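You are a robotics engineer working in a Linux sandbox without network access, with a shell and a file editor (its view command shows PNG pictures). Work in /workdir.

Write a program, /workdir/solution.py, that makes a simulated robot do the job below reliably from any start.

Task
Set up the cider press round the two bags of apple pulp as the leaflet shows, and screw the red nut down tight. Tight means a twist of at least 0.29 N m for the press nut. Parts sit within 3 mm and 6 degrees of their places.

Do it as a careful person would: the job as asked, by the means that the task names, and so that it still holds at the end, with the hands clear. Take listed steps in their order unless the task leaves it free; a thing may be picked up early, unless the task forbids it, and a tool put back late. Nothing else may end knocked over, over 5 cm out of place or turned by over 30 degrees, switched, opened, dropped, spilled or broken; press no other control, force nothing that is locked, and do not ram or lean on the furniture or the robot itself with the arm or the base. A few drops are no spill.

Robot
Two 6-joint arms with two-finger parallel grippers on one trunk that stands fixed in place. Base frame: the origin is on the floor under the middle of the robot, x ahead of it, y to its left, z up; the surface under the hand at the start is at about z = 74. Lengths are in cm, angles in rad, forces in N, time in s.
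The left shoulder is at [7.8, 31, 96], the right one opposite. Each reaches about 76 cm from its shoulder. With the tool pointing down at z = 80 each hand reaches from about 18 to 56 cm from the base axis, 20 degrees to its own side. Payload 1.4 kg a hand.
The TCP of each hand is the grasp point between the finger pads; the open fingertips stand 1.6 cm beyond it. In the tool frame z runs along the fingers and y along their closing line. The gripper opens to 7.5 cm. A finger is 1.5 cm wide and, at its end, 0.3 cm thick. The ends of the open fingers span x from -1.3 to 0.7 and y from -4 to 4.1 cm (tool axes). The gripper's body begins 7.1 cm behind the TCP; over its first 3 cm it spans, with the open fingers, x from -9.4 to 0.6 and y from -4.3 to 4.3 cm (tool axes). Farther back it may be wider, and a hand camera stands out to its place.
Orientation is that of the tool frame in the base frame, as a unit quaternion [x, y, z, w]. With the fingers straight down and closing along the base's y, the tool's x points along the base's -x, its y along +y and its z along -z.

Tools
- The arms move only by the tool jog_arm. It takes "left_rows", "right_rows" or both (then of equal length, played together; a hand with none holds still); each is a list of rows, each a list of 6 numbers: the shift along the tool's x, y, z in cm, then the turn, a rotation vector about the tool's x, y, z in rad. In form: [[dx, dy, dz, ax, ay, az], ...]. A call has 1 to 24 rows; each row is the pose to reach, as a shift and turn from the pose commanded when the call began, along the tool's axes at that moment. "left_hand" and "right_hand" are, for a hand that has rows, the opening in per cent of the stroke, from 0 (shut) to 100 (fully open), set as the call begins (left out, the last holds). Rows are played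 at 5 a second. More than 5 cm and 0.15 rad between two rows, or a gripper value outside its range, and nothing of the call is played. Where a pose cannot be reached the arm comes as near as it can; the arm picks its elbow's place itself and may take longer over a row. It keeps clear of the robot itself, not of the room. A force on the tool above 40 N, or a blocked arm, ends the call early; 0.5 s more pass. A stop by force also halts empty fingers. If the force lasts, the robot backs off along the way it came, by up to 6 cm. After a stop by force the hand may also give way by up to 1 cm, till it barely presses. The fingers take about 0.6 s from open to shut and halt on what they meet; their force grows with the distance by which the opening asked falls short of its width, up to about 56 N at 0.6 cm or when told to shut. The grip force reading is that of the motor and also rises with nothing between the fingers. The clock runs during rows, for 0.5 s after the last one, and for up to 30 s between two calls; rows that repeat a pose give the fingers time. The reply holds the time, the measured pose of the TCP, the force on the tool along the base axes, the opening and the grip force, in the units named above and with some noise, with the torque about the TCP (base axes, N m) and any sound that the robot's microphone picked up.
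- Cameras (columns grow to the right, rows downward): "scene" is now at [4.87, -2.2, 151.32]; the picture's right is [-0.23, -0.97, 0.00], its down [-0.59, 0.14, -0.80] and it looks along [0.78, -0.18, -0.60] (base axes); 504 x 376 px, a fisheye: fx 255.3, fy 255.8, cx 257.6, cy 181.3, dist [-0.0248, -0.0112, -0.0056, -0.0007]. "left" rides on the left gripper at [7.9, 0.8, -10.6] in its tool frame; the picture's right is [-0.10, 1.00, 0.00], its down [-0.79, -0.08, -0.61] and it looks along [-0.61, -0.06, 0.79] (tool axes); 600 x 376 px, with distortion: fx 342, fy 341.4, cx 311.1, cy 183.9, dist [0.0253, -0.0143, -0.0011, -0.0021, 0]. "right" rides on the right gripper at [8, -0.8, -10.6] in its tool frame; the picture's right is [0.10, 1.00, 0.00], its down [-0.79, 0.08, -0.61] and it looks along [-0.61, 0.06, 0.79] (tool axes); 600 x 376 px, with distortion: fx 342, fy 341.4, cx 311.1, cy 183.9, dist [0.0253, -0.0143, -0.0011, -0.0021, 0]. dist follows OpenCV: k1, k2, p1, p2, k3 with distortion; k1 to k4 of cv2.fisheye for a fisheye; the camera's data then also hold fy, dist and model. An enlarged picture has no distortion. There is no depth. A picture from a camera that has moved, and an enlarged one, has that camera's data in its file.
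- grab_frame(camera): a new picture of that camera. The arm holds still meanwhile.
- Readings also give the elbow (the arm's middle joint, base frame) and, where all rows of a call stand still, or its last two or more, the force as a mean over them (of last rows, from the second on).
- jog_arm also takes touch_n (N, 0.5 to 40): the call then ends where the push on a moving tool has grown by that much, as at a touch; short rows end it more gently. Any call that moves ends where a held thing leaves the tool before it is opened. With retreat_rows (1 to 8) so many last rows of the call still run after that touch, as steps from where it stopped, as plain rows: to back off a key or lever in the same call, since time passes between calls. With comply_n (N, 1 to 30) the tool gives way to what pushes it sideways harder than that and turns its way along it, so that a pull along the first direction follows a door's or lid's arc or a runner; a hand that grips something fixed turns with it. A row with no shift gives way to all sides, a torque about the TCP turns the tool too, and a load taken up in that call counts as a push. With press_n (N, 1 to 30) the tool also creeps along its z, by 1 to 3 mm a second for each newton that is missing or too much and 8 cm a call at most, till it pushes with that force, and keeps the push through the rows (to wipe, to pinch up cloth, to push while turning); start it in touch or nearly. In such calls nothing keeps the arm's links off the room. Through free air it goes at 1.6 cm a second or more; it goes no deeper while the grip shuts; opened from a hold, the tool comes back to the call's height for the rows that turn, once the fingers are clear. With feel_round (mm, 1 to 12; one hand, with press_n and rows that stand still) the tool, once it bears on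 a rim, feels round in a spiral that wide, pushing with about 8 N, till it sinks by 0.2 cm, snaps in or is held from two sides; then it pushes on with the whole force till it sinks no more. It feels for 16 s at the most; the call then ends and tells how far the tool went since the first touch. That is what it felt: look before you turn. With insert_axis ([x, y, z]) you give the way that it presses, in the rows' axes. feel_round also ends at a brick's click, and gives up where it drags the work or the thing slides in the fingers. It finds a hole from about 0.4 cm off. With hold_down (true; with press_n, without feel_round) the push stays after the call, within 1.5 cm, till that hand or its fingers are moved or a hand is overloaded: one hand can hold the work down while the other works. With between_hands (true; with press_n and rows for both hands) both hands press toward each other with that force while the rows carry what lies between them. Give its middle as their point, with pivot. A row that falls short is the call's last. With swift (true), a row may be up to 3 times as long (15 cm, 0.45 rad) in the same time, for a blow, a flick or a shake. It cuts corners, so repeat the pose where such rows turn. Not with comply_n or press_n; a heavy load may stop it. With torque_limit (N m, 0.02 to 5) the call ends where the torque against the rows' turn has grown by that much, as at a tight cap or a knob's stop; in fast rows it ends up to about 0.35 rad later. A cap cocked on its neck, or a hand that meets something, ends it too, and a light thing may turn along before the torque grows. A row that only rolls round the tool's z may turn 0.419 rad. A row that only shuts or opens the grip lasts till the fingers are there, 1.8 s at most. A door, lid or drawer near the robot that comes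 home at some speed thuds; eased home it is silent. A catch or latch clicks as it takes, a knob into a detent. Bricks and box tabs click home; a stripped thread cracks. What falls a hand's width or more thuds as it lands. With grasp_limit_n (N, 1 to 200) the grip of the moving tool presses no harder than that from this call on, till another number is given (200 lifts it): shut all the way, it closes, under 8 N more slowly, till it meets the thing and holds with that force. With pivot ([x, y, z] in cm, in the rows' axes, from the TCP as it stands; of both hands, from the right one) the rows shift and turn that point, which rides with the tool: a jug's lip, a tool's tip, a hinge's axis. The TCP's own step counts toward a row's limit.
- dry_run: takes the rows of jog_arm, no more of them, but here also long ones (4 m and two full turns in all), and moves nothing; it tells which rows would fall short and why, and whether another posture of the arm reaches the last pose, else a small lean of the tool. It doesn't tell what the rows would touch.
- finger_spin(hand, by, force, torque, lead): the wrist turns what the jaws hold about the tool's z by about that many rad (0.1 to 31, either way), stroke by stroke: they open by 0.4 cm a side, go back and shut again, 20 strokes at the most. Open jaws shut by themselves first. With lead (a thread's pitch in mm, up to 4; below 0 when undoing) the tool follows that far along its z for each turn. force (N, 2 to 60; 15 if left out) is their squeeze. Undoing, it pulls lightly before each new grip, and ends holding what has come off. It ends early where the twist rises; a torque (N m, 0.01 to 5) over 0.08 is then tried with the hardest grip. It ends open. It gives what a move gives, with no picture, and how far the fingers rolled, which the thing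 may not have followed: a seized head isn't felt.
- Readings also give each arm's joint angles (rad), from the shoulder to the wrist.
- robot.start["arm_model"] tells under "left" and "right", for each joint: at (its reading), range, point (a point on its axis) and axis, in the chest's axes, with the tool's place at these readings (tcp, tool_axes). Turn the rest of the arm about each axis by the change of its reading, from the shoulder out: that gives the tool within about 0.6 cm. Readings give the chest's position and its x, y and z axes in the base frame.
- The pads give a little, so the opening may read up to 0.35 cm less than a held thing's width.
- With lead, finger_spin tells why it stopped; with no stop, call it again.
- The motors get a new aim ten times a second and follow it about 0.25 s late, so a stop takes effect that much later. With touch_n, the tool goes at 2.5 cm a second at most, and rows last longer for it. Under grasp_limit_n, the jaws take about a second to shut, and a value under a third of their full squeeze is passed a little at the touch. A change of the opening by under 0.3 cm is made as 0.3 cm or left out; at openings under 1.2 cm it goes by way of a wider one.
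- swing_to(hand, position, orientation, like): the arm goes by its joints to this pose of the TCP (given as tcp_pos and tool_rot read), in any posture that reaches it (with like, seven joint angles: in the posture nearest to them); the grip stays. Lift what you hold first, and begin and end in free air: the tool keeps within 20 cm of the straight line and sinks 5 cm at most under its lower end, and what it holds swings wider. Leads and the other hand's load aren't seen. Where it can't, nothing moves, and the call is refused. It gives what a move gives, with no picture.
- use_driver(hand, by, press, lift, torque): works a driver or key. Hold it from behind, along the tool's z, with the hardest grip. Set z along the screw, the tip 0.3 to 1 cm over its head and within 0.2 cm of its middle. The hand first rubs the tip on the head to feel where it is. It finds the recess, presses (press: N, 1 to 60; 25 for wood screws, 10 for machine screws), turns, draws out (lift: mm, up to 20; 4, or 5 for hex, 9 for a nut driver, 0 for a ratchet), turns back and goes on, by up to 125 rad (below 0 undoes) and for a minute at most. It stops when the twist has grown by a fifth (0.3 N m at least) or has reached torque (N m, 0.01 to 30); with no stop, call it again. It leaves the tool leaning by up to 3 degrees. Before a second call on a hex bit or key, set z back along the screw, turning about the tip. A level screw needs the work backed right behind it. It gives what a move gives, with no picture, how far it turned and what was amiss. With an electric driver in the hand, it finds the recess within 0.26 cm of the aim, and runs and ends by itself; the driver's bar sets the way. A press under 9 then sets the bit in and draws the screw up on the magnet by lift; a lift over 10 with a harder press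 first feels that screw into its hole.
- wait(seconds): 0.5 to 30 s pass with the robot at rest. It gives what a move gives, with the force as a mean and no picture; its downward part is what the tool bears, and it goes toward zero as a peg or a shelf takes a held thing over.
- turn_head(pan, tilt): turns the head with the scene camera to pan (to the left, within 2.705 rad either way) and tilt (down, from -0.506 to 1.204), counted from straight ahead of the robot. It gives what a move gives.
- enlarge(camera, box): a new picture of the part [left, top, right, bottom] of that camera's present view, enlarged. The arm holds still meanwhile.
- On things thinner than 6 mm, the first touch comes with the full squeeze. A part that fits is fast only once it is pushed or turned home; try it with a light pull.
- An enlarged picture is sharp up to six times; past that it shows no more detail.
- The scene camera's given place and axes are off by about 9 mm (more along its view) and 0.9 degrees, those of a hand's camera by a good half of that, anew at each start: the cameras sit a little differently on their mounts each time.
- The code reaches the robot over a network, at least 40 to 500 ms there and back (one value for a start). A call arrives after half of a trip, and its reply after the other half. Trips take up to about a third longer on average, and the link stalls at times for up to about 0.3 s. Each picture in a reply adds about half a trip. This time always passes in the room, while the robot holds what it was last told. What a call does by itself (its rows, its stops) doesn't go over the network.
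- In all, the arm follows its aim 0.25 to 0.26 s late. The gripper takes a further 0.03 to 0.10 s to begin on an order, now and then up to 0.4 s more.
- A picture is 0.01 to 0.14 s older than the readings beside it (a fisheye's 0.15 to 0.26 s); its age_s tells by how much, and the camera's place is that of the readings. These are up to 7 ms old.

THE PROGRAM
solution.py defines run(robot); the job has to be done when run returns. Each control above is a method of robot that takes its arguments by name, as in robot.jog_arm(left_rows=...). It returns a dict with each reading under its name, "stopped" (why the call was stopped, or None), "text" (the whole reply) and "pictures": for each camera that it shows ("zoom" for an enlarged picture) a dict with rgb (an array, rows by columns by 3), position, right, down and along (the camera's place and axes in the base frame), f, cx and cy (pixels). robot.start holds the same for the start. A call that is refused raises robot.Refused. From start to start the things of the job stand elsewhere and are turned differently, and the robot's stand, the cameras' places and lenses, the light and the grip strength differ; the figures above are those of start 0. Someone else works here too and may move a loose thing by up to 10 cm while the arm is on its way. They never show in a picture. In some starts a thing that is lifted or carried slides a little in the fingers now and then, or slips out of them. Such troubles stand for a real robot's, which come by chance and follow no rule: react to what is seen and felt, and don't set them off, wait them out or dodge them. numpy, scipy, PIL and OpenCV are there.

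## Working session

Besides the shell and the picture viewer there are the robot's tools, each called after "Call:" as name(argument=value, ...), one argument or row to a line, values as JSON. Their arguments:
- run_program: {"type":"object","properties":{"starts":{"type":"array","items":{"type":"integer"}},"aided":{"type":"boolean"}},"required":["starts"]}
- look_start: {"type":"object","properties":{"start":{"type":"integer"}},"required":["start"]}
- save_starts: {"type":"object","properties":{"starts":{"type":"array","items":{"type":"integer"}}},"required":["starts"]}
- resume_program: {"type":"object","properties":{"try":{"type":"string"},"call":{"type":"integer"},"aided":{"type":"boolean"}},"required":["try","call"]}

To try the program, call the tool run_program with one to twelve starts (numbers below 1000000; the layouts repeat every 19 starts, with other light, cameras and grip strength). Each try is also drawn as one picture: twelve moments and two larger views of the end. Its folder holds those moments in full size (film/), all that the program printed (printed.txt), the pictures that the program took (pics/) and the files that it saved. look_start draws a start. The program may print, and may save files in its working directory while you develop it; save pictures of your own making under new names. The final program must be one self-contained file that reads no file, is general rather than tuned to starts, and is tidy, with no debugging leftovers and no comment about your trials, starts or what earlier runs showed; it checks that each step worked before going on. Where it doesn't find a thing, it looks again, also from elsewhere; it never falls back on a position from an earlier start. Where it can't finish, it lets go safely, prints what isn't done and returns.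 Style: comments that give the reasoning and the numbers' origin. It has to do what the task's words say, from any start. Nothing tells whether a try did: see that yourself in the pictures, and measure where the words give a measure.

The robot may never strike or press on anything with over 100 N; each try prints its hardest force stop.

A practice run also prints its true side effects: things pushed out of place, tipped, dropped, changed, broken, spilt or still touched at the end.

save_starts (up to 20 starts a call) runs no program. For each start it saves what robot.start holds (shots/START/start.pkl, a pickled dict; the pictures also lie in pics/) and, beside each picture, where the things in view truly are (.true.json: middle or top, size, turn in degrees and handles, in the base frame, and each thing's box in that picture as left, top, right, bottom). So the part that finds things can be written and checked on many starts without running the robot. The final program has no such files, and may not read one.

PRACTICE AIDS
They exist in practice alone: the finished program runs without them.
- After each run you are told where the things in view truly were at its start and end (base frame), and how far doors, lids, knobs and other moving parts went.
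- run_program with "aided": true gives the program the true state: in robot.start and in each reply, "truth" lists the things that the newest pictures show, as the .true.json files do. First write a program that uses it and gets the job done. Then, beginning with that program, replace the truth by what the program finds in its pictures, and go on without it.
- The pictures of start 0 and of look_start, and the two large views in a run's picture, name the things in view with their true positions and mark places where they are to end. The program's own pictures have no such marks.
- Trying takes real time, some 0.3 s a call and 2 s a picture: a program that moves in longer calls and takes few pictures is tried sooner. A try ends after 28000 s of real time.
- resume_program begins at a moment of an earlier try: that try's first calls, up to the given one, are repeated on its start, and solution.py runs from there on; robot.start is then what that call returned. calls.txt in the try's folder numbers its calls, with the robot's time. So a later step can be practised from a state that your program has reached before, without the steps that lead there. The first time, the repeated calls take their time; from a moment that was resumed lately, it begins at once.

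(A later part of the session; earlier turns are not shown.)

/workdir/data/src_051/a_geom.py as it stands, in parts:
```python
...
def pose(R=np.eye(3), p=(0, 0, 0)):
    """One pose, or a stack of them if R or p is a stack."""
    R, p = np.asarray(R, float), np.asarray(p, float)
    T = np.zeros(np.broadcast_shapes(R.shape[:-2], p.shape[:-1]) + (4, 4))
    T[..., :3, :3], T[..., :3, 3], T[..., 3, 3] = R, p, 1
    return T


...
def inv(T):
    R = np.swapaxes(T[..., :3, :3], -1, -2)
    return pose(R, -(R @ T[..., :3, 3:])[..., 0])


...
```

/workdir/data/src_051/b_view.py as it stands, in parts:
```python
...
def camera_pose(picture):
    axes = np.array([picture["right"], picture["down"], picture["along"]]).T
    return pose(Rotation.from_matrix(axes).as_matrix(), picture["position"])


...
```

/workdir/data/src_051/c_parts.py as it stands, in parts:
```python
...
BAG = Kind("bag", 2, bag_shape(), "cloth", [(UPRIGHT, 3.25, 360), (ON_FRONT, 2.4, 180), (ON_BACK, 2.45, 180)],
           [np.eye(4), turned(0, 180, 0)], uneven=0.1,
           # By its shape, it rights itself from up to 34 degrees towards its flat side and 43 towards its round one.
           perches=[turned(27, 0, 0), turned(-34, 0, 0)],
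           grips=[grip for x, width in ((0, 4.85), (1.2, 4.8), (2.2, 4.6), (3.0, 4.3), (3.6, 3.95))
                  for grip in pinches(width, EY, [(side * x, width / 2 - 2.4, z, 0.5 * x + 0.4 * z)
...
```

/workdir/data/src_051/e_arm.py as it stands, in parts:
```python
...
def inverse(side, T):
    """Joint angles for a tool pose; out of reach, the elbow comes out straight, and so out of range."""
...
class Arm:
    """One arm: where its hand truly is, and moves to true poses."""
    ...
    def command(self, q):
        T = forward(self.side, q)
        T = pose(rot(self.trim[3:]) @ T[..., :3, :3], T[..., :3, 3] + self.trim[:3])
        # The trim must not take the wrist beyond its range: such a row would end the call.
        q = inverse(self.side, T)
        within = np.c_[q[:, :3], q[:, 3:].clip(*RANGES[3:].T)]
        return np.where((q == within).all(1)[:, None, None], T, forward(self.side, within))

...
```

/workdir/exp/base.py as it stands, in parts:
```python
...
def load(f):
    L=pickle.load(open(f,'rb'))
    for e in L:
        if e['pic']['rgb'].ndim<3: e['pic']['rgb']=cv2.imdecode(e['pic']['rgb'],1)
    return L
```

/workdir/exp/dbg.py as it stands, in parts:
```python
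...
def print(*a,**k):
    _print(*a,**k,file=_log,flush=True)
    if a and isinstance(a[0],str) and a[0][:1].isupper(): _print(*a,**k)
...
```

View /workdir/pics/ends051.png

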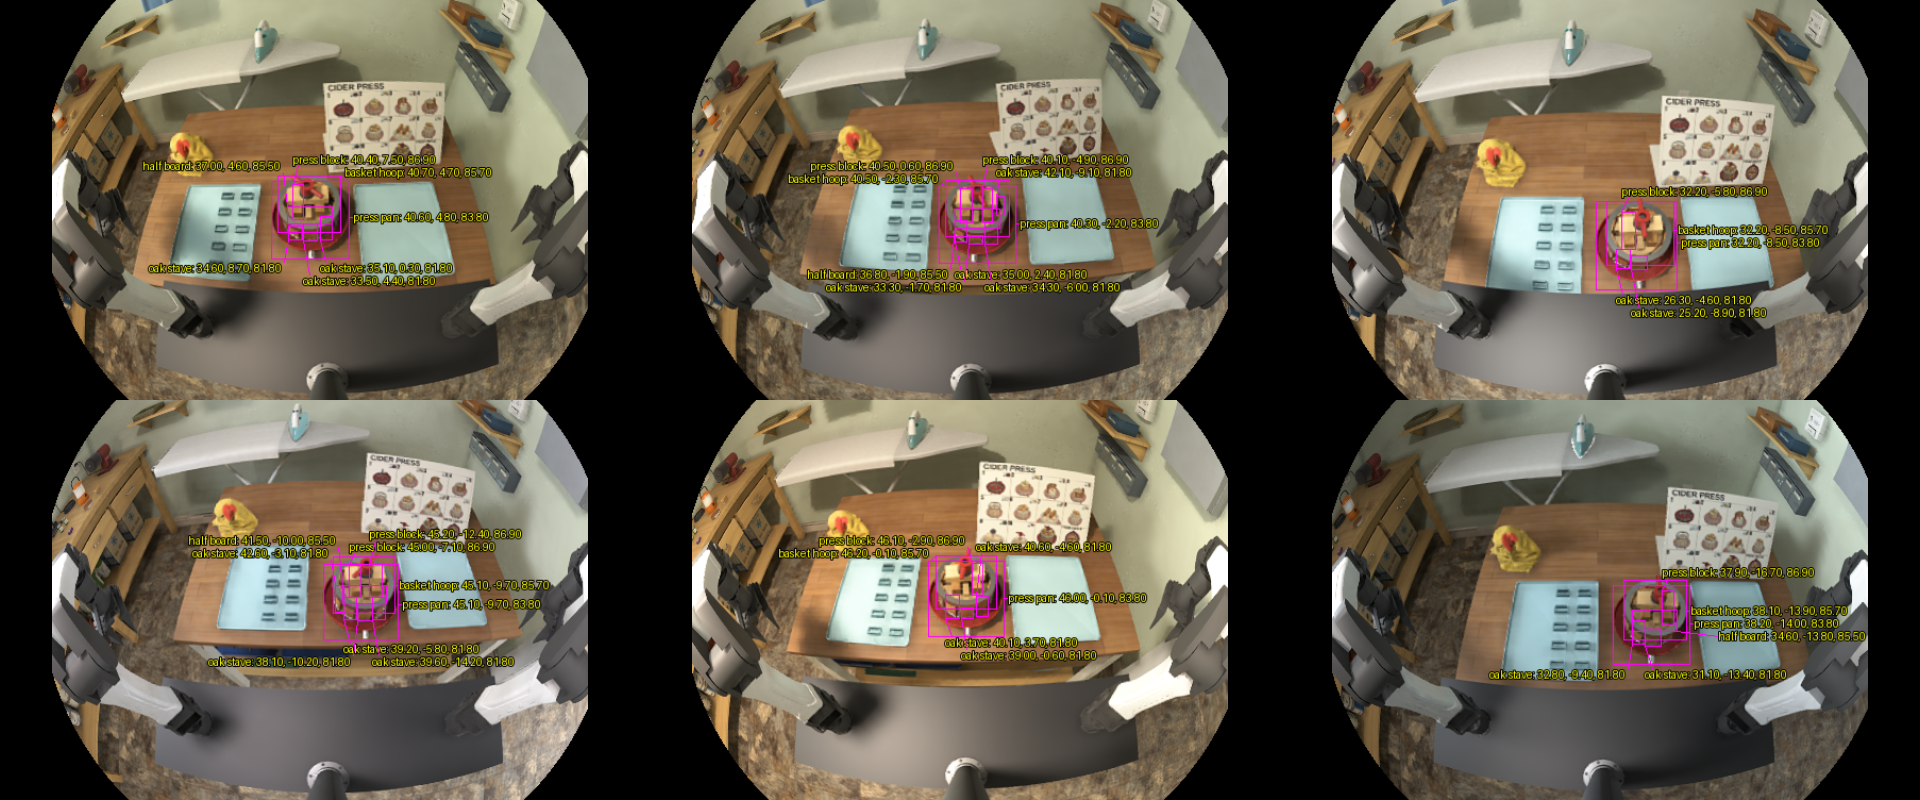

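```bash
cd /workdir; export OMP_NUM_THREADS=1; python3 - <<'E'
import numpy as np
D={149:((40.6,4.8,-87),[('hoop',40.7,4.7),('bag',44.1,5.0),('board',37.0,4.6),('block',40.4,7.5),('board',44.0,4.9)]),
150:((40.3,-2.2,-94),[('hoop',40.5,-2.3),('board',43.8,-2.4),('block',40.5,.6),('bag',43.8,-2.4),('board',36.8,-1.9),('block',40.1,-4.9)]),
151:((32.2,-8.5,-88),[('hoop',32.2,-8.5),('bag',35.6,-8.4),('board',35.7,-8.5),('block',32.2,-5.8),('bag',28.8,-8.5)]),
152:((45.1,-9.7,-87),[('hoop',45.1,-9.7),('bag',48.5,-9.7),('board',48.6,-9.5),('block',45.0,-7.1),('board',41.5,-10.0),('block',45.2,-12.4)]),
153:((46.0,-.1,-87),[('hoop',46.2,-.1),('bag',42.6,-.3),('board',49.8,0),('block',46.1,-2.9),('bag',49.5,.1)]),
154:((38.2,-14,-94),[('hoop',38.1,-13.9),('board',34.6,-13.8),('block',37.9,-16.7),('bag',41.6,-14.2),('board',41.6,-14.2)])}
P={'hoop':(0,0),'bag':(0,3.4),'board':(0,3.54),'block':(2.8,0)}
for s,((x,y,a),L) in D.items():
    a=np.radians(a); R=np.array([[np.cos(a),-np.sin(a)],[np.sin(a),np.cos(a)]])
    print(s,[(k,round(min(np.linalg.norm(R.T@[px-x,py-y]-sg*np.array(P[k])) for sg in(1,-1))*10,1)) for k,px,py in L])
E
python3 mont.py pics/f155.png 3 1 runs/051_start155/pics/{277_left,278_zoom,288_left,291_left}.png runs/051_start155/film/{10_510s,11_585s}.png; cat src/e_arm.py | sed -n 150,321p
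```

```text
149 [('hoop', np.float64(1.4)), ('bag', np.float64(1.1)), ('board', np.float64(0.7)), ('block', np.float64(1.1)), ('board', np.float64(1.6))]
150 [('hoop', np.float64(2.2)), ('board', np.float64(0.6)), ('block', np.float64(0.1)), ('bag', np.float64(1.1)), ('board', np.float64(0.6)), ('block', np.float64(0.9))]
151 [('hoop', np.float64(0.0)), ('bag', np.float64(0.2)), ('board', np.float64(1.3)), ('block', np.float64(1.4)), ('bag', np.float64(1.2))]
152 [('hoop', np.float64(0.0)), ('bag', np.float64(1.8)), ('board', np.float64(0.4)), ('block', np.float64(2.0)), ('board', np.float64(1.3)), ('block', np.float64(1.1))]
153 [('hoop', np.float64(2.0)), ('bag', np.float64(0.2)), ('board', np.float64(2.8)), ('block', np.float64(0.5)), ('bag', np.float64(1.1))]
154 [('hoop', np.float64(1.4)), ('board', np.float64(0.8)), ('block', np.float64(1.4)), ('bag', np.float64(0.4)), ('board', np.float64(1.4))]
        self.side, self.state, self.covariance = side, np.zeros(24), np.diag(self.SIGMAS ** 2)

    def offsets(self, q, state):
        nudged = q[..., None, :] + 1e-3 * np.r_[np.zeros((1, 6)), np.eye(6)]
        heights = forward(self.side, nudged)[..., 2, :] @ [-3, 0, -9, 1]    # of the gripper's middle
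        return state[..., :6] + state[..., 6:12] * (heights[..., 1:] - heights[..., :1]) / 1e-3

    def base(self, state):
        return self.MIDDLE @ from_row(state[..., 12:18]) @ inv(self.MIDDLE)

    def true_pose(self, q, state=None):
        state = self.state if state is None else state
        return self.base(state) @ forward(self.side, q + self.offsets(q, state)) @ from_row(state[..., 18:])

    def joints_for(self, T):
        """The readings at which the tool truly is at T."""
        q = inverse(self.side, inv(self.base(self.state)) @ T @ inv(from_row(self.state[18:])))
        return q - self.offsets(q, self.state)

    def fade(self, distance, angle):
        keep = np.r_[np.ones(18), np.full(6, np.exp(-distance / 20 - angle / 0.8))]
        self.state = self.state * keep
        self.covariance = self.covariance * np.outer(keep, keep) + np.diag((1 - keep ** 2) * self.SIGMAS ** 2)

    def prior(self, q):
        """The covariance of the tool's pose, and how that pose follows the state."""
        J = to_row(inv(self.true_pose(q)) @ self.true_pose(q, self.state + 1e-5 * np.eye(24))).T / 1e-5
        return J @ self.covariance @ J.T + np.diag(np.r_[np.full(3, 0.03), np.full(3, 0.0015)] ** 2), J

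    def learn(self, q, T, covariance):
        """Takes in a fit of the tool's pose that was made under this filter's prior."""
        before, J = self.prior(q)
        gain = self.covariance @ J.T @ np.linalg.inv(before)
        self.covariance = self.covariance - gain @ (before - covariance) @ gain.T
        expected, start = self.true_pose(q), self.state
        wanted = J @ gain @ to_row(inv(expected) @ T)
        self.state = start + gain @ to_row(inv(expected) @ T)
        # A large first step isn't quite linear; the rest of it is made up.
        self.state += gain @ (wanted - to_row(inv(expected) @ self.true_pose(q)))


class Arm:
    """One arm: where its hand truly is, and moves to true poses."""

    def __init__(self, robot, name):
        self.robot, self.name, self.side = robot, name, 1 if name == "left" else -1
        self.errors, self.hand, self.held = Errors(self.side), Node(np.eye(4)), None
        self.fingers = [Node(np.eye(4), self.hand, FINGER_SHAPES[side]) for side in (1, -1)]
        self.parts = self.fingers + [Node(np.eye(4), self.hand, PALM_SHAPE)]
        self.read, self.calibrated = None, False
        self.take_in(robot.start)
        self.mount = inv(self.read) @ camera_pose(robot.start["pictures"][name])    # as it is said to be
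        self.camera = Node(self.mount, self.hand)
        self.aim = self.read            # the pose last commanded, from which rows count
        self.adrift = True              # whether that pose is only guessed, as at the start and after a stop
        self.trim = np.zeros(6)         # what the command is ahead by, against friction and load
        self.intent = None              # the pose at which it is about to take or to leave a part
        self.source = None              # the pose at which it took its load
        self.shunned = []               # such poses at which something went wrong
        self.rest = self.errors.joints_for(tool_pose((22, 47 * self.side, 100), yaw=45 * self.side))

    def take_in(self, reply):
        def reading(key):
            return np.array(reply[f"{self.name}_{key}"], float)

        read = pose(Rotation.from_quat(reading("tool_rot")).as_matrix(), reading("tcp_pos"))
        if self.read is not None:
            self.errors.fade(*gap(self.read, read))
        self.read, self.q, self.reply = read, inverse(self.side, read), reply
        self.width, self.force, self.moment = float(reading("gripper_width")), reading("force"), reading("moment")
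        self.hand.T = self.errors.true_pose(self.q)
        for finger, side in zip(self.fingers, (1, -1)):
            finger.T = shift(y=side * self.width / 2)

    def bulk(self):
        """The wrist and the links as bodies, roughly."""
        joints = apply(self.errors.base(self.errors.state), arm_points(self.side, self.q))
        joints = np.vstack([shoulder(self.side), joints])
        bodies = [Node(self.hand.T, shape=wrist_shape(self.side))]
        for a, b in zip(joints, joints[1:]):
            z, length = unit(b - a), np.linalg.norm(b - a)
            x = unit(np.cross(z, [0.1, 1, 0]))
            bodies.append(Node(pose(np.c_[x, np.cross(z, x), z], a),
                               shape=Shape().cylinder(3.0, -3, length + 3, rims=()).finish(length + 6)))
        return bodies

    def leeway(self, T, width):
        return slack(self.side, self.errors.joints_for(T), width)

    def command(self, q):
        T = forward(self.side, q)
        T = pose(rot(self.trim[3:]) @ T[..., :3, :3], T[..., :3, 3] + self.trim[:3])
        # The trim must not take the wrist beyond its range: such a row would end the call.
        q = inverse(self.side, T)
        within = np.c_[q[:, :3], q[:, 3:].clip(*RANGES[3:].T)]
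        return np.where((q == within).all(1)[:, None, None], T, forward(self.side, within))

    def jog(self, poses, opening=None, **options):
        """Plays commanded poses as rows. A stop is Trouble, unless the options ask for stops."""
        if opening is not None:
            options[f"{self.name}_hand"] = float(np.clip(100 * opening / STROKE, 0, 100))
        rows = to_row(inv(self.aim) @ np.array(poses))
        self.take_in(self.robot.jog_arm(**{f"{self.name}_rows": rows.tolist()}, **options))
        stopped = self.reply["stopped"]
        short = "out of reach" in self.reply["text"]
        self.aim, self.adrift = (self.read, True) if stopped or short else (poses[-1], self.adrift)
        if short and len(poses) > 1:    # a single row only works the fingers
            raise Trouble(f"the {self.name} arm fell short")
        if stopped and not {"touch_n", "torque_limit", "press_n"} & set(options):
            raise Trouble(f"the {self.name} arm was stopped: {stopped}")

    def follow(self, path, speed=3.0, opening=None, **options):
        """Goes through joint angles at up to `speed` cm a row, easing in and out so that the arm doesn't swing."""
        corners = np.vstack([inverse(self.side, self.untrimmed_aim()), path])
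        along = np.linspace(0, len(corners) - 1, 24 * len(corners))
        dense = np.column_stack([np.interp(along, np.arange(len(corners)), joint) for joint in corners.T])
        T = forward(self.side, dense)
        distance, angle = gap(T[:-1], T[1:])
        effort = np.r_[0, np.cumsum(np.maximum(distance / speed, angle / min(0.11, 0.06 * speed)) + 1e-9)]
        marks = np.linspace(0, effort[-1], int(effort[-1] / 17) + 2)
        for first, last in zip(marks, marks[1:]):
            count = int(last - first + min(5, 1.5 + 1.5 * np.sqrt((last - first) * speed)))
            pace = np.minimum(np.minimum(np.arange(count) + 0.5, count - np.arange(count) - 0.5), 4)
            at = first + (last - first) * np.cumsum(pace) / pace.sum()
            rows = self.command(np.column_stack([np.interp(at, effort, joint) for joint in dense.T]))
            self.jog(rows, opening, **options)
            opening = None
            if self.reply["stopped"]:
                break

    def swing_home(self):
        """Of all moves, only this one names its pose outright; so it makes the commanded pose known again."""
        home = forward(self.side, self.rest)
        self.take_in(self.robot.swing_to(hand=self.name, position=home[:3, 3].tolist(),
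                                         orientation=Rotation.from_matrix(home[:3, :3]).as_quat().tolist(),
                                         like=self.reply[f"{self.name}_joint angles"]))
        self.aim, self.adrift, self.trim = home, False, np.zeros(6)

    def untrimmed_aim(self):
        return pose(rot(-self.trim[3:]) @ self.aim[:3, :3], self.aim[:3, 3] - self.trim[:3])

    def move(self, T, speed=0.8):
        """A straight move to a true pose."""
        distance, angle = gap(self.hand.T, T)
        count = int(distance / 1.5 + angle / 0.1) + 1
        path = self.errors.joints_for(between(self.hand.T, T, (np.arange(count) + 1) / count))
        if slack(self.side, path, self.width).min() < -0.03:
            raise Trouble(f"the {self.name} arm can't reach there")
        self.follow(path, speed)

    def miss(self, T, point):
        """What the hand lacks to T: the shift of a point of it and the turn, along the world's axes."""
        return np.r_[(T - self.hand.T)[:3] @ np.r_[point, 1], rot_vector(T[:3, :3] @ self.hand.T[:3, :3].T)]

    def settle(self, T, within=0.1, point=PAD, tries=5):
        """Trims the command until a point of the hand is where it would be at T; heights count less.

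        Friction puts each step about 0.8 mm off at random, so what will do grows from try to try.
        """
        for count in range(tries):
            miss = self.miss(T, point)
            distance, askew = np.linalg.norm(miss[:3] * [1, 1, 0.4]), np.linalg.norm(miss[3:]) > 0.017
            if distance < within + 0.01 * count and not askew:
                break
            gain = 0.7 if distance < 0.25 else 1
            step = self.miss(T, np.zeros(3)) if askew else gain * np.r_[miss[:3], 0, 0, 0]
            self.trim = (self.trim + step).clip(-MOST_TRIM, MOST_TRIM)
            self.follow([self.errors.joints_for(T)], 0.4)

    def grip(self, opening, force=200):
        """Sets the fingers' opening (cm); a force of 200 N means no limit."""
        self.jog([self.aim], opening, grasp_limit_n=force)
```

View /workdir/pics/f155.png

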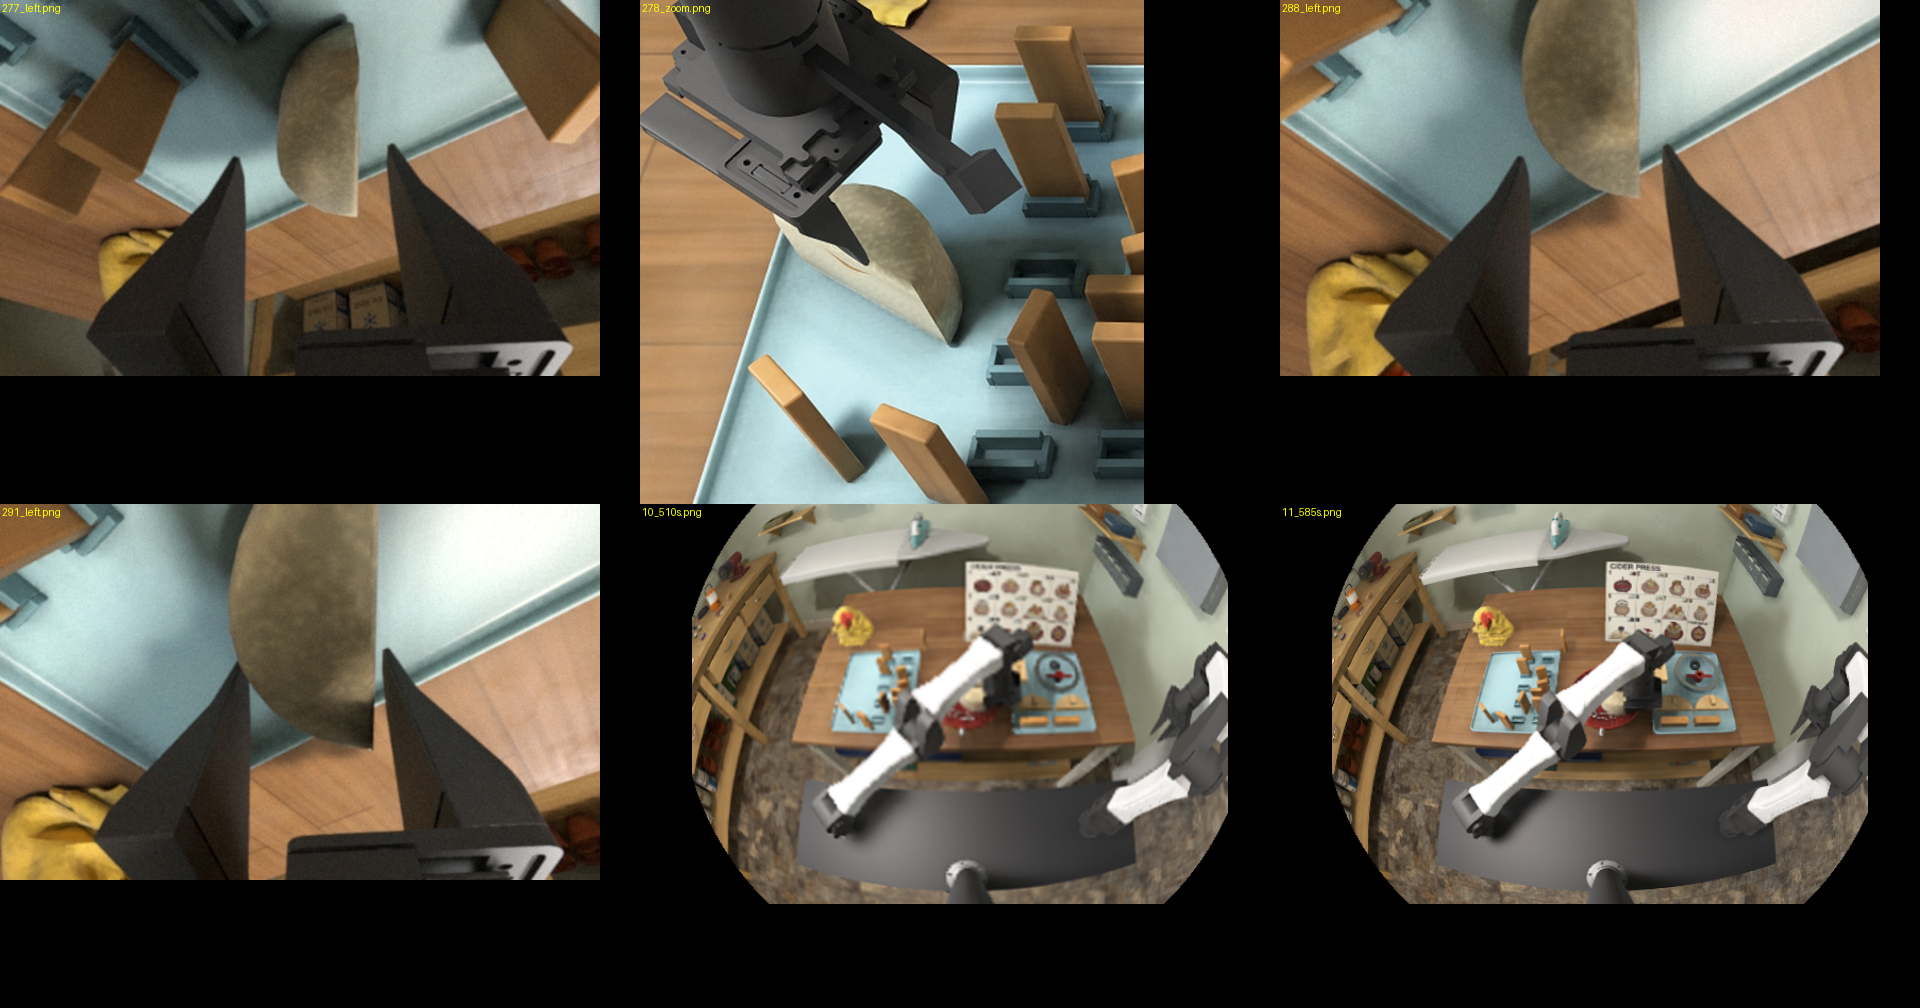

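```bash
cd /workdir; cat > solution.py <<'E'
def run(robot):
    print(robot.start["text"])
    print(robot.wait(seconds=1.0)["text"])
    robot.grab_frame(camera="left")
    robot.enlarge(camera="scene", box=[200, 90, 340, 230])
E
sed -n 1,150p src/e_arm.py | grep -n "def slack" -A32; grep -n "MOST_TRIM =" src/*.py; sed -n 1,281p src/f_plan.py | grep -n "def put_costs" -B48 -A36
```

```text
111:def slack(side, q, width):
112-    """How far (rad) the nearest joint is from the end of its range, or the hand from the robot's keep-clear zone.
113-
114-    The zone and the balls that stay out of it are fitted to the answers of dry_run, to about 0.4 cm.
115-    15 cm count as 1 rad.
116-    """
117-    # x, y, z, radius, and the share of the opening by which the ball moves along y
118-    half = np.array([(0, -0.1, 0.7, 3.4, 0.5), (-0.1, 0.9, -5.5, 4.2, 0.5), (-6.2, -0.3, -5.9, 5.5, 0.5),
119-                     (-9.7, 3.9, -9.3, 3.2, 0)])
120-    balls = np.vstack([half, half * [1, -1, 1, 1, -1], (9.1, 0.9 * side, -12.2, 3.9, 0)])
121-    middles = balls[:, :3] + np.multiply.outer(width, np.outer(balls[:, 4], EY))
122-    x, y, z = np.moveaxis(apply(forward(side, q), middles), -1, 0)
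123-    plate = np.linalg.norm(np.maximum([x - 14, np.abs(y) - 42, np.abs(z - 82.4) - 2.7], 0), axis=0)
124-    column = np.linalg.norm([x - 6, np.abs(y) - 30, np.maximum(z - 97.3, 0)], axis=0) - 3.7
125-    free = (np.minimum(plate, column) - balls[:, 3]).min(-1)
126-    return np.minimum(np.minimum(q - RANGES[:, 0], RANGES[:, 1] - q).min(-1), (free - 0.25) / 15)
127-
128-
129-def tool_pose(p, yaw=0.0, pitch=0.0, roll=0.0):
130-    """The fingers down, then rolled sideways, pitched forward and turned left (degrees)."""
131-    return shift(*p) @ turned(0, 0, yaw) @ turned(0, -pitch, 0) @ turned(roll, 0, 0) @ pose(DOWN)
132-
133-
134-class Trouble(Exception):
135-    """A step didn't go as it should."""
136-
137-
138-class Errors:
139-    """How the true tool differs from the one that is read; a Kalman filter learns it from pictures.
140-
141-    The state: an offset for each joint, its sag for each cm of lever, the arm's pose
142-    in the scene camera's world, and a small rest that holds only near where it was seen.
143-    """
src/e_arm.py:15:MOST_TRIM = np.array([2.0, 2.0, 3.0, 0.08, 0.08, 0.08])     # beyond the sag under a bag, something is in the way
140-
141-
142-def pad_share(kind, square, widths, moves):
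143-    """How much of the worse pad meets its face of the part, when it is moved from where it lies square on it."""
144-    spots = apply(moves, PAD_SPOTS - PAD)
145-    closing = moves[:, None, :3, 1] / moves[:, None, 1, 1:2]
146-    met = [apply(square, spots + closing * (side * widths[:, None, None] / 2 - spots[..., 1:2])) for side in (-1, 1)]
147-    touching = (kind.shape.distance(np.reshape(met, (-1, 3)), 0.2) < 0.05).reshape(2, len(moves), -1)
148-    # The very tips count little: they alone would only flick a rounded edge away.
149-    return np.average(touching, 2, np.where(PAD_SPOTS[:, 2] > 1, 0.3, 1)).min(0)
150-
151-
152-def skewed_grips(arm, thing, bodies):
153-    """Fingers that close askew turn the part, or hold it by two edges; that serves where nothing else reaches.
154-
155-    Such grips are bred from the square ones: round by round, the best are changed at random, by less and less.
156-    """
157-    kind = thing.kind
158-    k = np.flatnonzero((thing.world @ kind.grips)[:, 2, 2] < -0.02)
159-    rows = np.zeros((len(k), 6))
160-    for scale in (1, 0.7, 0.5, 0.35, 0.25, 0.15, 0.1):
161-        parents = RANDOM.integers(len(k), size=2500)
162-        k, rows = k[parents], rows[parents] + scale * RANDOM.normal(size=(2500, 6)) * [0.5, 0, 0.5, 0.35, 0.1, 0.35]
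163-        square, moves = kind.grips[k] @ shift(*PAD), from_row(rows)
164-        skews, shares = np.arccos(moves[:, 1, 1].clip(0.3, 1)), pad_share(kind, square, kind.widths[k], moves)
165-        grips, widths = square @ moves @ shift(*-PAD), kind.widths[k] / np.cos(skews) + np.tan(skews) - 0.3
166-        costs, T = 6 * skews ** 2 + 0.6 / (shares + 0.02), thing.world @ grips
167-        openings = np.minimum(widths + GAPE, STROKE)
168-        margins = np.min([15 * arm.leeway(backed_off(T, back, True), openings) for back in (0, 2, stand_off(kind))]
169-                         + [20 * (-LEVEL - T[:, 2, 2]) + 0.5], 0)
170-        hopeful = np.argsort(costs + 8 * np.maximum(0.8 - margins, 0))[:700]    # clearances take long to work out
171-        margins = np.minimum(margins[hopeful], 0.5 + clearance(arm, T[hopeful], openings[hopeful], bodies))
172-        best = hopeful[np.argsort(costs[hopeful] + 8 * np.maximum(0.8 - margins, 0))[:100]]
173-        k, rows = k[best], rows[best]
174-    # Beyond some 45 degrees, the part would squirt out.
175-    grips = Grips(arm, grips[best], widths[best], np.where((shares > 0.04) & (skews < 0.85), costs, np.inf)[best], True)
176-    return grips.plus(pick_costs(grips, thing, bodies))
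177-
178-
179-def way_to(place, T):
180-    """The tool's poses on the way into a place and out again; T is its pose in the place's frame."""
181-    way_in = [place.world @ shift(*offset) @ T for offset in place.way_in]
182-    seated = place.world @ shift(z=place.drop) @ T
183-    halves = [(a + b) / 2 for a, b in zip(way_in, way_in[1:] + [seated])]
184-    way_out = [backed_off(seated, k * stand_off(place.kind), place.topples) for k in (0.4, 1)]
185-    return np.stack([seated] + way_in + halves + way_out, -3)
186-
187-
188:def put_costs(grips, place, bodies):
189-    """The cost of setting a part into a place, for each of the turns that will do and each grip."""
190-    T = place.turns[:, None] @ grips.T
191-    down = (place.world @ T)[..., 2, 2] < -LEVEL
192-    costs = np.full(down.shape, np.inf)
193-    if down.any():
194-        # A round part has the same few poses over and over; each is rated once.
195-        widths = np.broadcast_to(grips.widths, down.shape)[down]
196-        _, first, same = np.unique(np.c_[T[down].reshape(-1, 16), widths].round(3) + 0.0, axis=0,
197-                                   return_index=True, return_inverse=True)
198-        costs[down] = rate(grips.arm, way_to(place, T[down][first]), widths[first] + LET_GO, bodies,
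199-                           place.graze)[same.ravel()]
200-        if place.width:
201-            costs[down] += 0.8 * AWKWARD * (np.abs(widths - place.width) > 0.8)
202-    return costs
203-
204-
205-def resting_place(bench, thing, holds, onward=None):
206-    """A bare spot to which one of the holds can bring a thing, and from which an onward grip can take it.
207-
208-    Returns the cost, that hold and the place.
209-    """
210-    kind, ground, upright = thing.kind, bench.ground(), thing.kind.rests[0][0]
211-    best = best_spot(bench, thing, ground.spots(thing, *kind.rests[0]), holds, onward)
212-    if best[0] < 2 * AWKWARD or (kind.likeness(thing.world, upright) > 0.88 and not holds[0].arm.held):
213-        return best
214-    # What can't be stood up is set down in another way, from which it can be; or so tilted that it topples.
215-    righted = np.array([rest for rest, _ in kind.rests + kind.perches if kind.nearest_rest(rest) is upright])
216-    righted = righted[:, None, None] @ kind.alike[:, None]
217-    righting = onward and [grips.plus(np.where((righted @ grips.T)[..., 2, 2].min((0, 1)) < -0.42, 0, np.inf))
218-                           for grips in (all_grips(arm, kind) for arm in bench.arms)]
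219-    for rest, period in kind.rests[1:] + kind.perches:
220-        end = kind.nearest_rest(rest)
221-        # Laid down as it lies now, it gains nothing but room round it; so that comes last.
222-        same = onward and end is not upright and kind.likeness(thing.world, end) > 0.7
223-        extra = 1.5 * AWKWARD if same else 0.5 * AWKWARD
224-        cost, hold, place = best_spot(bench, thing, ground.spots(thing, rest, period), holds, righting,
```

Call:
resume_program(
  try="051_start155",
  call=273,
)

```text
start 155: the program ran to its end; ended at 501 s after 3 calls; force stops 1, the hardest at 40 N; side effects: press bag is still touched; picture: runs/052_start155/film.png
truly, at the start (base frame, cm): press pan middle [56.7, 0.0, 83.8], turned -94.0 degrees; oak stave middle [44.4, 25.4, 78.9], turned -15.0 degrees; oak stave middle [40.6, 37.7, 78.9], turned 47.0 degrees; oak stave middle [38.1, 30.6, 78.9], turned 68.0 degrees; oak stave middle [58.5, 28.0, 78.9], turned -90.0 degrees; oak stave middle [64.5, 28.0, 78.9], turned -90.0 degrees; oak stave middle [43.5, 20.2, 78.9], turned -91.0 degrees; oak stave middle [46.5, 21.0, 78.9], turned -90.0 degrees; oak stave middle [54.8, 20.8, 78.9], turned 110.0 degrees; oak stave middle [49.5, 19.5, 78.9], turned -70.0 degrees; oak stave middle [71.0, 15.3, 78.5], turned -177.0 degrees; basket hoop middle [59.3, -32.5, 75.3], turned -90.0 degrees; pulp bag middle [61.5, 34.3, 77.6], turned 174.0 degrees; half board middle [46.6, -35.2, 76.1], turned -90.0 degrees; press block middle [39.5, -21.0, 75.9], turned 0.0 degrees; pulp bag middle [51.3, 41.7, 77.6], turned -5.0 degrees
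truly, at the end (base frame, cm): press pan middle [47.2, 0.1, 83.8], turned -96.0 degrees; oak stave middle [44.4, 25.4, 78.9], turned -15.0 degrees; oak stave middle [40.6, 37.7, 78.9], turned 47.0 degrees; oak stave middle [38.1, 30.6, 78.9], turned 68.0 degrees; oak stave middle [58.5, 28.0, 78.9], turned -90.0 degrees; oak stave middle [64.5, 28.0, 78.9], turned -90.0 degrees; oak stave middle [54.8, 20.8, 78.9], turned 110.0 degrees; oak stave middle [49.5, 19.5, 78.9], turned -70.0 degrees; oak stave middle [71.0, 15.3, 78.5], turned -177.0 degrees; basket hoop middle [59.3, -32.5, 75.3], turned -90.0 degrees; pulp bag middle [42.8, -3.3, 83.7], turned 87.0 degrees; half board middle [46.6, -35.2, 76.1], turned -90.0 degrees; press block middle [39.5, -21.0, 75.9], turned 0.0 degrees; pulp bag middle [50.7, -0.3, 80.6], turned -96.0 degrees; half board middle [46.6, -21.8, 76.1], turned -90.0 degrees; press block middle [39.5, -32.0, 75.9], turned 0.0 degrees
clock: 498.9
left_tcp_pos: [42.99, -9.13, 86.52]
left_tool_rot: [0.682, 0.718, -0.054, 0.126]
left_force: [2.6, -4.5, -2.2]
left_moment: [-0.09, -0.01, 0.13]
left_gripper_width: 4.39
left_gripper_force: 52.7
left_joint angles: [0.836, 1.134, 0.0, 0.531, 1.215, 1.482, -0.672]
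left_elbow: [23.4, 10.71, 107.08]
right_tcp_pos: [21.98, -47.14, 100.03]
right_tool_rot: [0.382, 0.924, -0.001, 0.001]
right_force: [-0.2, 0.7, 0.2]
right_moment: [-0.01, -0.03, 0.0]
right_gripper_width: 2.48
right_gripper_force: 0.0
right_joint angles: [-0.813, 0.023, 0.0, 1.721, 1.395, 1.573, -0.031]
right_elbow: [7.8, -31.9, 122.4]
left joints allow a turn about the tool's z of: [1.222, -0.175]
chest position: [-0.01, 0.0, 96.0]
chest axes: [[1.0, 0.0, 0.0], [0.0, 1.0, 0.0001], [0.0, -0.0001, 1.0]]
head pan, tilt: [-0.002, 1.002]
stops so far: 1, the hardest at 40 N
stopped in row 5 (left hand): the force on the tool passed its limit at 40 N (the readings are from after the stop); the commanded pose is now the measured one
clock: 500.5
left_tcp_pos: [42.69, -8.63, 85.31]
left_tool_rot: [0.692, 0.713, -0.051, 0.107]
left_force: [6.2, -6.9, -3.7]
left_mean force: [5.78, -6.49, -2.62]
left_moment: [-0.09, 0.02, -0.01]
left_gripper_width: 4.38
left_gripper_force: 52.0
left_joint angles: [0.836, 1.157, 0.0, 0.532, 1.23, 1.484, -0.695]
left_elbow: [23.49, 10.62, 106.59]
right_tcp_pos: [21.98, -47.13, 100.03]
right_tool_rot: [0.382, 0.924, -0.001, 0.0]
right_force: [-0.5, 0.9, -0.5]
right_mean force: [0.25, 0.05, -0.16]
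right_moment: [0.0, 0.01, -0.01]
right_gripper_width: 2.48
right_gripper_force: 0.0
right_joint angles: [-0.813, 0.023, 0.0, 1.721, 1.395, 1.573, -0.03]
right_elbow: [7.8, -31.9, 122.4]
chest position: [-0.01, 0.0, 96.0]
chest axes: [[1.0, 0.0, 0.0], [0.0, 1.0, 0.0], [0.0, 0.0, 1.0]]
head pan, tilt: [-0.002, 1.002]
stops so far: 1, the hardest at 40 N
```

```bash
cd /workdir; cp data/final_051.py solution.py; ls -dt runs/* | head -2
```

```text
runs/052_start155
runs/051_start152
```

```bash
cd /workdir; cmp solution.py data/final_051.py && echo restored; sed -n 1,20p src/e_arm.py; sed -n 1,139p src/f_plan.py | grep -n "def rate" -B3 -A62; grep -n "^AWKWARD" src/*.py; sed -n 224,281p src/f_plan.py
```

```text
restored


# --------------------------------------------------------------------------
# The arms. Link lengths and joint ranges are those of robot.start["arm_model"];
# the gripper's form is fitted to pictures of it.
# --------------------------------------------------------------------------

LINKS = np.array([26.4, 25.22, 7.4, 6.3])   # upper arm, forearm, wrist, and the motor square to that
ELBOW_BEND = 0.2403                         # the elbow's reading with the arm straight
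WRIST_POINT = np.array([-4.4, 0, -16.62])   # where the last two axes meet, in the tool's frame
DOWN = np.diag([-1.0, 1.0, -1.0])
# The elbow stays bent: in a straighter arm the force reckoned from the motors runs wild.
RANGES = np.array([[-2.58, 3.02], [-1.536, 2.059], [0.46, 3.054], [-1.536, 1.536], [0.035, 3.107], [-2.059, 2.059]])
STROKE = 7.5
MOST_TRIM = np.array([2.0, 2.0, 3.0, 0.08, 0.08, 0.08])     # beyond the sag under a bag, something is in the way

# A finger's sections from the tip back: z, the far and the near x, the inner face's y at both, the outer y
FINGER = np.array([[1.59, -0.44, 0.61, 0.0, 0.0, 0.267], [0.4, -1.54, 0.61, 0.0, 0.0, 0.479],
                   [-1.1, -2.91, 0.61, 0.084, 0.03, 0.745], [-2.6, -4.25, 0.61, 0.174, 0.047, 1.35],
                   [-4.1, -6.45, 0.61, 0.44, 0.13, 2.01], [-5.3, -9.3, 0.78, 0.2, 0.22, 2.29]])
112-    return np.reshape(gaps, (-1, len(T), 13)).min((0, 2), initial=0.5) < 0.2
113-
114-
115:def rate(arm, ways, widths, bodies, graze=0.0, target=None):
116-    """The cost of each way with the gaps that it leaves; infinite where it can't be gone."""
117-    cost = strain(arm, ways, widths) if len(ways) else np.zeros(0)
118-    shy = [body for body in bodies if body.kind is STAVE and body.parent is None and body is not target]
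119-    reached = np.flatnonzero(np.isfinite(cost))
120-    for first in range(0, len(reached), 200):       # in lots, to spare the memory
121-        lot = reached[first:first + 200]
122-        free = clearance(arm, ways[lot].reshape(-1, 4, 4), widths[lot].repeat(ways.shape[1]), bodies, shy=shy)
123-        free = free.reshape(len(lot), -1).min(1)
124-        cost[lot] += np.where(free + graze > (-0.3 if arm.held else -0.1),
125-                              3 * np.maximum(0.8 - free, 0) + 30 * np.maximum(0.1 - graze - free, 0), np.inf)
126-        cost[lot] += 0.4 * AWKWARD * blinded(arm, ways[lot, 0], [body for body in bodies if body is not target])
127-    return cost
128-
129-
130-def pick_costs(grips, thing, bodies):
131-    """The cost of taking a thing where it lies, by each of the grips."""
132-    T = thing.world @ grips.T
133-    cost, down = np.full(len(T), np.inf), T[:, 2, 2] < -LEVEL
134-    if down.any():
135-        ways = [backed_off(T[down], k * stand_off(thing.kind), grips.askew) for k in (0, 0.25, 0.6, 1)]
136-        ways += [raised(T[down], 3)] * (not grips.askew)    # a skewed grip leaves by the way it came
137-        openings = np.minimum(grips.widths[down] + GAPE, STROKE)
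138-        cost[down] = rate(grips.arm, np.stack(ways, 1), openings, bodies, target=thing)
139-    return cost
src/f_plan.py:11:AWKWARD = 10    # the cost from which a plan leaves hardly any room for errors
        cost, hold, place = best_spot(bench, thing, ground.spots(thing, rest, period), holds, righting,
                                      None if end is rest else inv(rest) @ end)
        if cost + extra < best[0]:
            best = cost + extra, hold, place
    return best


def best_spot(bench, thing, spots, holds, onward, topple=None):
    """Spots are first ranked by the joints' strain alone, which is quick. topple: how the thing moves when let go."""
    kind, bodies = thing.kind, bench.obstacles(thing)
    spots = spots[RANDOM.permutation(len(spots))[:900]]
    after = spots if topple is None else spots @ topple
    turns = kind.alike[::1 + len(kind.alike) // 7]
    # A hand that holds a thing so tilted is too low to keep its margin to the table, so it lets go higher up.
    drop = 0.0 if topple is None else 0.8

    def from_above(grips, poses):
        highest = poses[np.argsort(poses[:, 2, 3])[-1:]]
        upward = (highest[:, None, None] @ turns[:, None] @ grips.T)[..., None, 2, :]
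        balls = gripper_balls(grips.arm.side, grips.widths + LET_GO)
        room = over_table(dot(upward[..., :3], balls[..., :3]) + upward[..., 3], balls[..., 3]).min(-1)
        good = (upward[..., 0, 2] < -LEVEL) & (room > (-0.3 if grips.arm.held else 0.0))
        return grips.only(np.flatnonzero(good.any((0, 1)))).few()

    def rough(options, poses):
        best = np.full(len(poses), np.inf)
        for grips in options:
            T = (turns[:, None] @ grips.T).reshape(-1, 4, 4)
            for grip, width, cost in zip(T, *np.tile([grips.widths, grips.costs], len(turns))):
                if (poses[0] @ grip)[2, 2] < -LEVEL:
                    ways = np.stack([poses @ grip, raised(poses @ grip, 4)], 1)
                    best = np.minimum(best, cost + strain(grips.arm, ways, width + GAPE))
        return best

    holds = [from_above(grips, raised(spots, drop)) for grips in holds]
    onward = [from_above(grips, after) for grips in onward or []]
    # A spot hard by other things would leave no room for the hand.
    points = apply(spots, kind.points[::4])
    room = np.min([body.shape.distance(apply(inv(body.world), points.reshape(-1, 3)), 6.0) for body in bodies],
                  axis=0).reshape(points.shape[:2]).min(1)
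    estimates = rough(holds, spots) + np.where(room > 1, 0.4 * (6 - room), np.inf)
    if onward:
        estimates += rough(onward, after)
    best = np.inf, None, None
    for count, k in enumerate(np.argsort(estimates)[:120]):
        if not np.isfinite(estimates[k]) or (count > 15 and best[0] < estimates[k] + 3):
            break
        place = Place(kind, spots[k], np.outer((2.6, 0.9), spots[k][2, :3]), drop=drop, topples=topple is not None)
        hold = min((grips.plus(put_costs(grips, place, bodies).min(0)) for grips in holds), key=lambda g: g.cost)
        cost = hold.cost + 0.4 * (6 - room[k])
        if onward and cost < best[0]:
            cost += min(grips.plus(pick_costs(grips, Node(after[k] @ turn, kind=kind), bodies)).cost
                        for grips in onward for turn in turns)
        if cost < best[0]:
            best = cost, hold, place
    return best
```

```bash
cd /workdir; export OMP_NUM_THREADS=1; python3 - <<'E'
import json,glob,numpy as np,solution as S
# elbow angle at every hand picture of the finished tries (from the camera's read pose)
for s in range(149,156):
    d=f'runs/051_start{s}/pics'
    out={}
    for side,name in((1,'left'),(-1,'right')):
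        fs=sorted(glob.glob(f'{d}/*_{name}.json'),key=lambda f:int(f.split('/')[-1].split('_')[0]))
        if not fs: continue
        right=np.array([-0.10*side,1,0]);along=np.array([-0.61,-0.06*side,0.79]);along/=np.linalg.norm(along);right-=along*(right@along);right/=np.linalg.norm(right)
        M=S.pose(np.c_[right,np.cross(along,right),along],(7.95,0.8*side,-10.6))
        e=[]
        for f in fs:
            j=json.load(open(f))
            try: T=S.camera_pose({k:np.array(v) if isinstance(v,list) else v for k,v in j.items()})
            except Exception as x: print(j.keys(),x); raise SystemExit
            e.append(S.inverse(side,T@S.inv(M))[2])
        e=np.array(e); out[name]=(len(e),np.sort(e)[:6].round(2).tolist())
    print(s,out)
E
```

```text
149 {'left': (111, [0.76, 0.85, 0.88, 0.89, 0.89, 0.93]), 'right': (67, [0.7, 0.73, 0.81, 0.83, 0.84, 0.85])}
150 {'left': (76, [0.78, 0.81, 0.92, 0.94, 0.94, 0.95]), 'right': (83, [0.57, 0.74, 0.79, 0.79, 0.83, 0.87])}
151 {'left': (59, [0.55, 0.62, 0.66, 0.75, 0.85, 0.9]), 'right': (116, [0.55, 0.68, 0.71, 0.82, 0.86, 0.87])}
152 {'left': (94, [0.63, 0.71, 0.77, 0.79, 0.81, 0.82]), 'right': (128, [0.55, 0.56, 0.56, 0.63, 0.7, 0.76])}
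153 {'left': (106, [0.53, 0.62, 0.67, 0.73, 0.77, 0.81]), 'right': (82, [0.72, 0.85, 0.86, 0.87, 0.87, 0.88])}
154 {'left': (35, [0.69, 0.8, 0.81, 0.86, 0.87, 0.88]), 'right': (128, [0.81, 0.92, 0.94, 0.95, 0.95, 0.99])}
155 {'left': (26, [0.87, 0.89, 0.9, 0.94, 0.95, 0.97]), 'right': (6, [0.74, 0.84, 0.84, 1.17, 1.61, 1.72])}
```

```bash
cd /workdir; export OMP_NUM_THREADS=1; python3 - <<'E'
import numpy as np
D={149:((40.6,4.8,-87),"43.2 -1.9 -158 38.8 -2.1 -15 46.6 .9 57 47.7 5.2 93 35.1 .3 130 34.6 8.7 -123 38 11.3 -159 42.5 11.6 166 46.2 9.2 129 33.5 4.4 -87"),
150:((40.3,-2.2,-94),"37.7 -8.8 -22 43 4.4 -22 45.8 -6.7 -130 46.4 1.5 -59 35 2.4 50 38.6 4.7 13 34.3 -6 122 42.1 -9.1 14 33.3 -1.7 -94"),
151:((32.2,-8.5,-88),"30.3 -15.4 164 26.3 -4.6 -124 38.1 -12.4 -123 39.3 -8.3 92 34.1 -1.7 -16 34.7 -15.1 -160 25.2 -8.9 -88 26.7 -12.9 128 29.8 -1.9 -159 37.8 -4.2 -52"),
152:((45.1,-9.7,-87),"42.6 -3.1 21 50.6 -5.2 130 39.2 -5.8 57 47 -2.9 165 39.6 -14.2 -51 52.2 -9.2 -87 47.7 -16.2 -159 43.3 -16.6 -13 38.1 -10.2 -87"),
153:((46,-.1,-87),"47.9 6.7 165 43.5 6.5 -159 53.1 .3 93 40.1 3.7 57 39 -.6 -87 52 -4 -123 51.6 4.3 129 48.6 -6.8 -159 44.2 -7 -15 40.6 -4.6 129"),
154:((38.2,-14,-94),"36.3 -7.1 13 40.8 -7.4 159 31.1 -13.4 -94 32.2 -17.8 -58 43.6 -18.5 50 45.3 -14.4 -94 44.1 -10.2 -58 39.9 -20.8 14 35.5 -20.6 158 32.8 -9.4 50")}
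for s,((x,y,a),t) in D.items():
    v=np.array(t.split(),float).reshape(-1,3); k=np.radians(a+90+36*np.arange(10))
    d=np.linalg.norm(v[:,None,:2]-np.c_[x+7.1*np.cos(k),y+7.1*np.sin(k)],axis=2); i=d.argmin(1)
    print(s,len(v),'staves, worst mm',round(10*d.min(1).max(),1),'deg',np.abs((v[:,2]-a-36*i+90)%180-90).max())
E
cmp solution.py runs/051_start149/solution.py && echo "solution.py is the tested file"
grep -nE "open\(|pickle|truth|[Ss]tart [0-9]|trial|TODO|debug" solution.py; awk 'length>120' solution.py | wc -l
```

```text
149 10 staves, worst mm 1.4 deg 1.0
150 9 staves, worst mm 1.4 deg 1.0
151 10 staves, worst mm 1.8 deg 1.0
152 9 staves, worst mm 1.6 deg 2.0
153 10 staves, worst mm 1.6 deg 0.0
154 10 staves, worst mm 1.8 deg 1.0
solution.py is the tested file
1110:        self.trials, unclaimed = [], view.without(self.claimed)
1134:            self.trials.append(node)
1151:    def rivals(best, trials):
1152:        """The best few distinct poses among the trials that are of one and the same part."""
1154:        for node in sorted(trials, key=lambda node: -node.quality):
1162:        """Takes the trials that are good enough, the best first."""
1164:        trials = list(filter(plausible, self.trials))
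1165:        while trials and max(node.quality for node in trials) > least:
1166:            best = max(trials, key=lambda node: node.quality)
1167:            best.rivals = (view.frozen(), self.rivals(best, trials)) if self.fallen else None
1171:            trials = [node for node in trials if self.missing(node.kind) and overlap(node, best) < 0.3]
1172:            for node in trials:     # those near it are judged anew, as it may hide some of them
1177:        self.trials = trials
0
```

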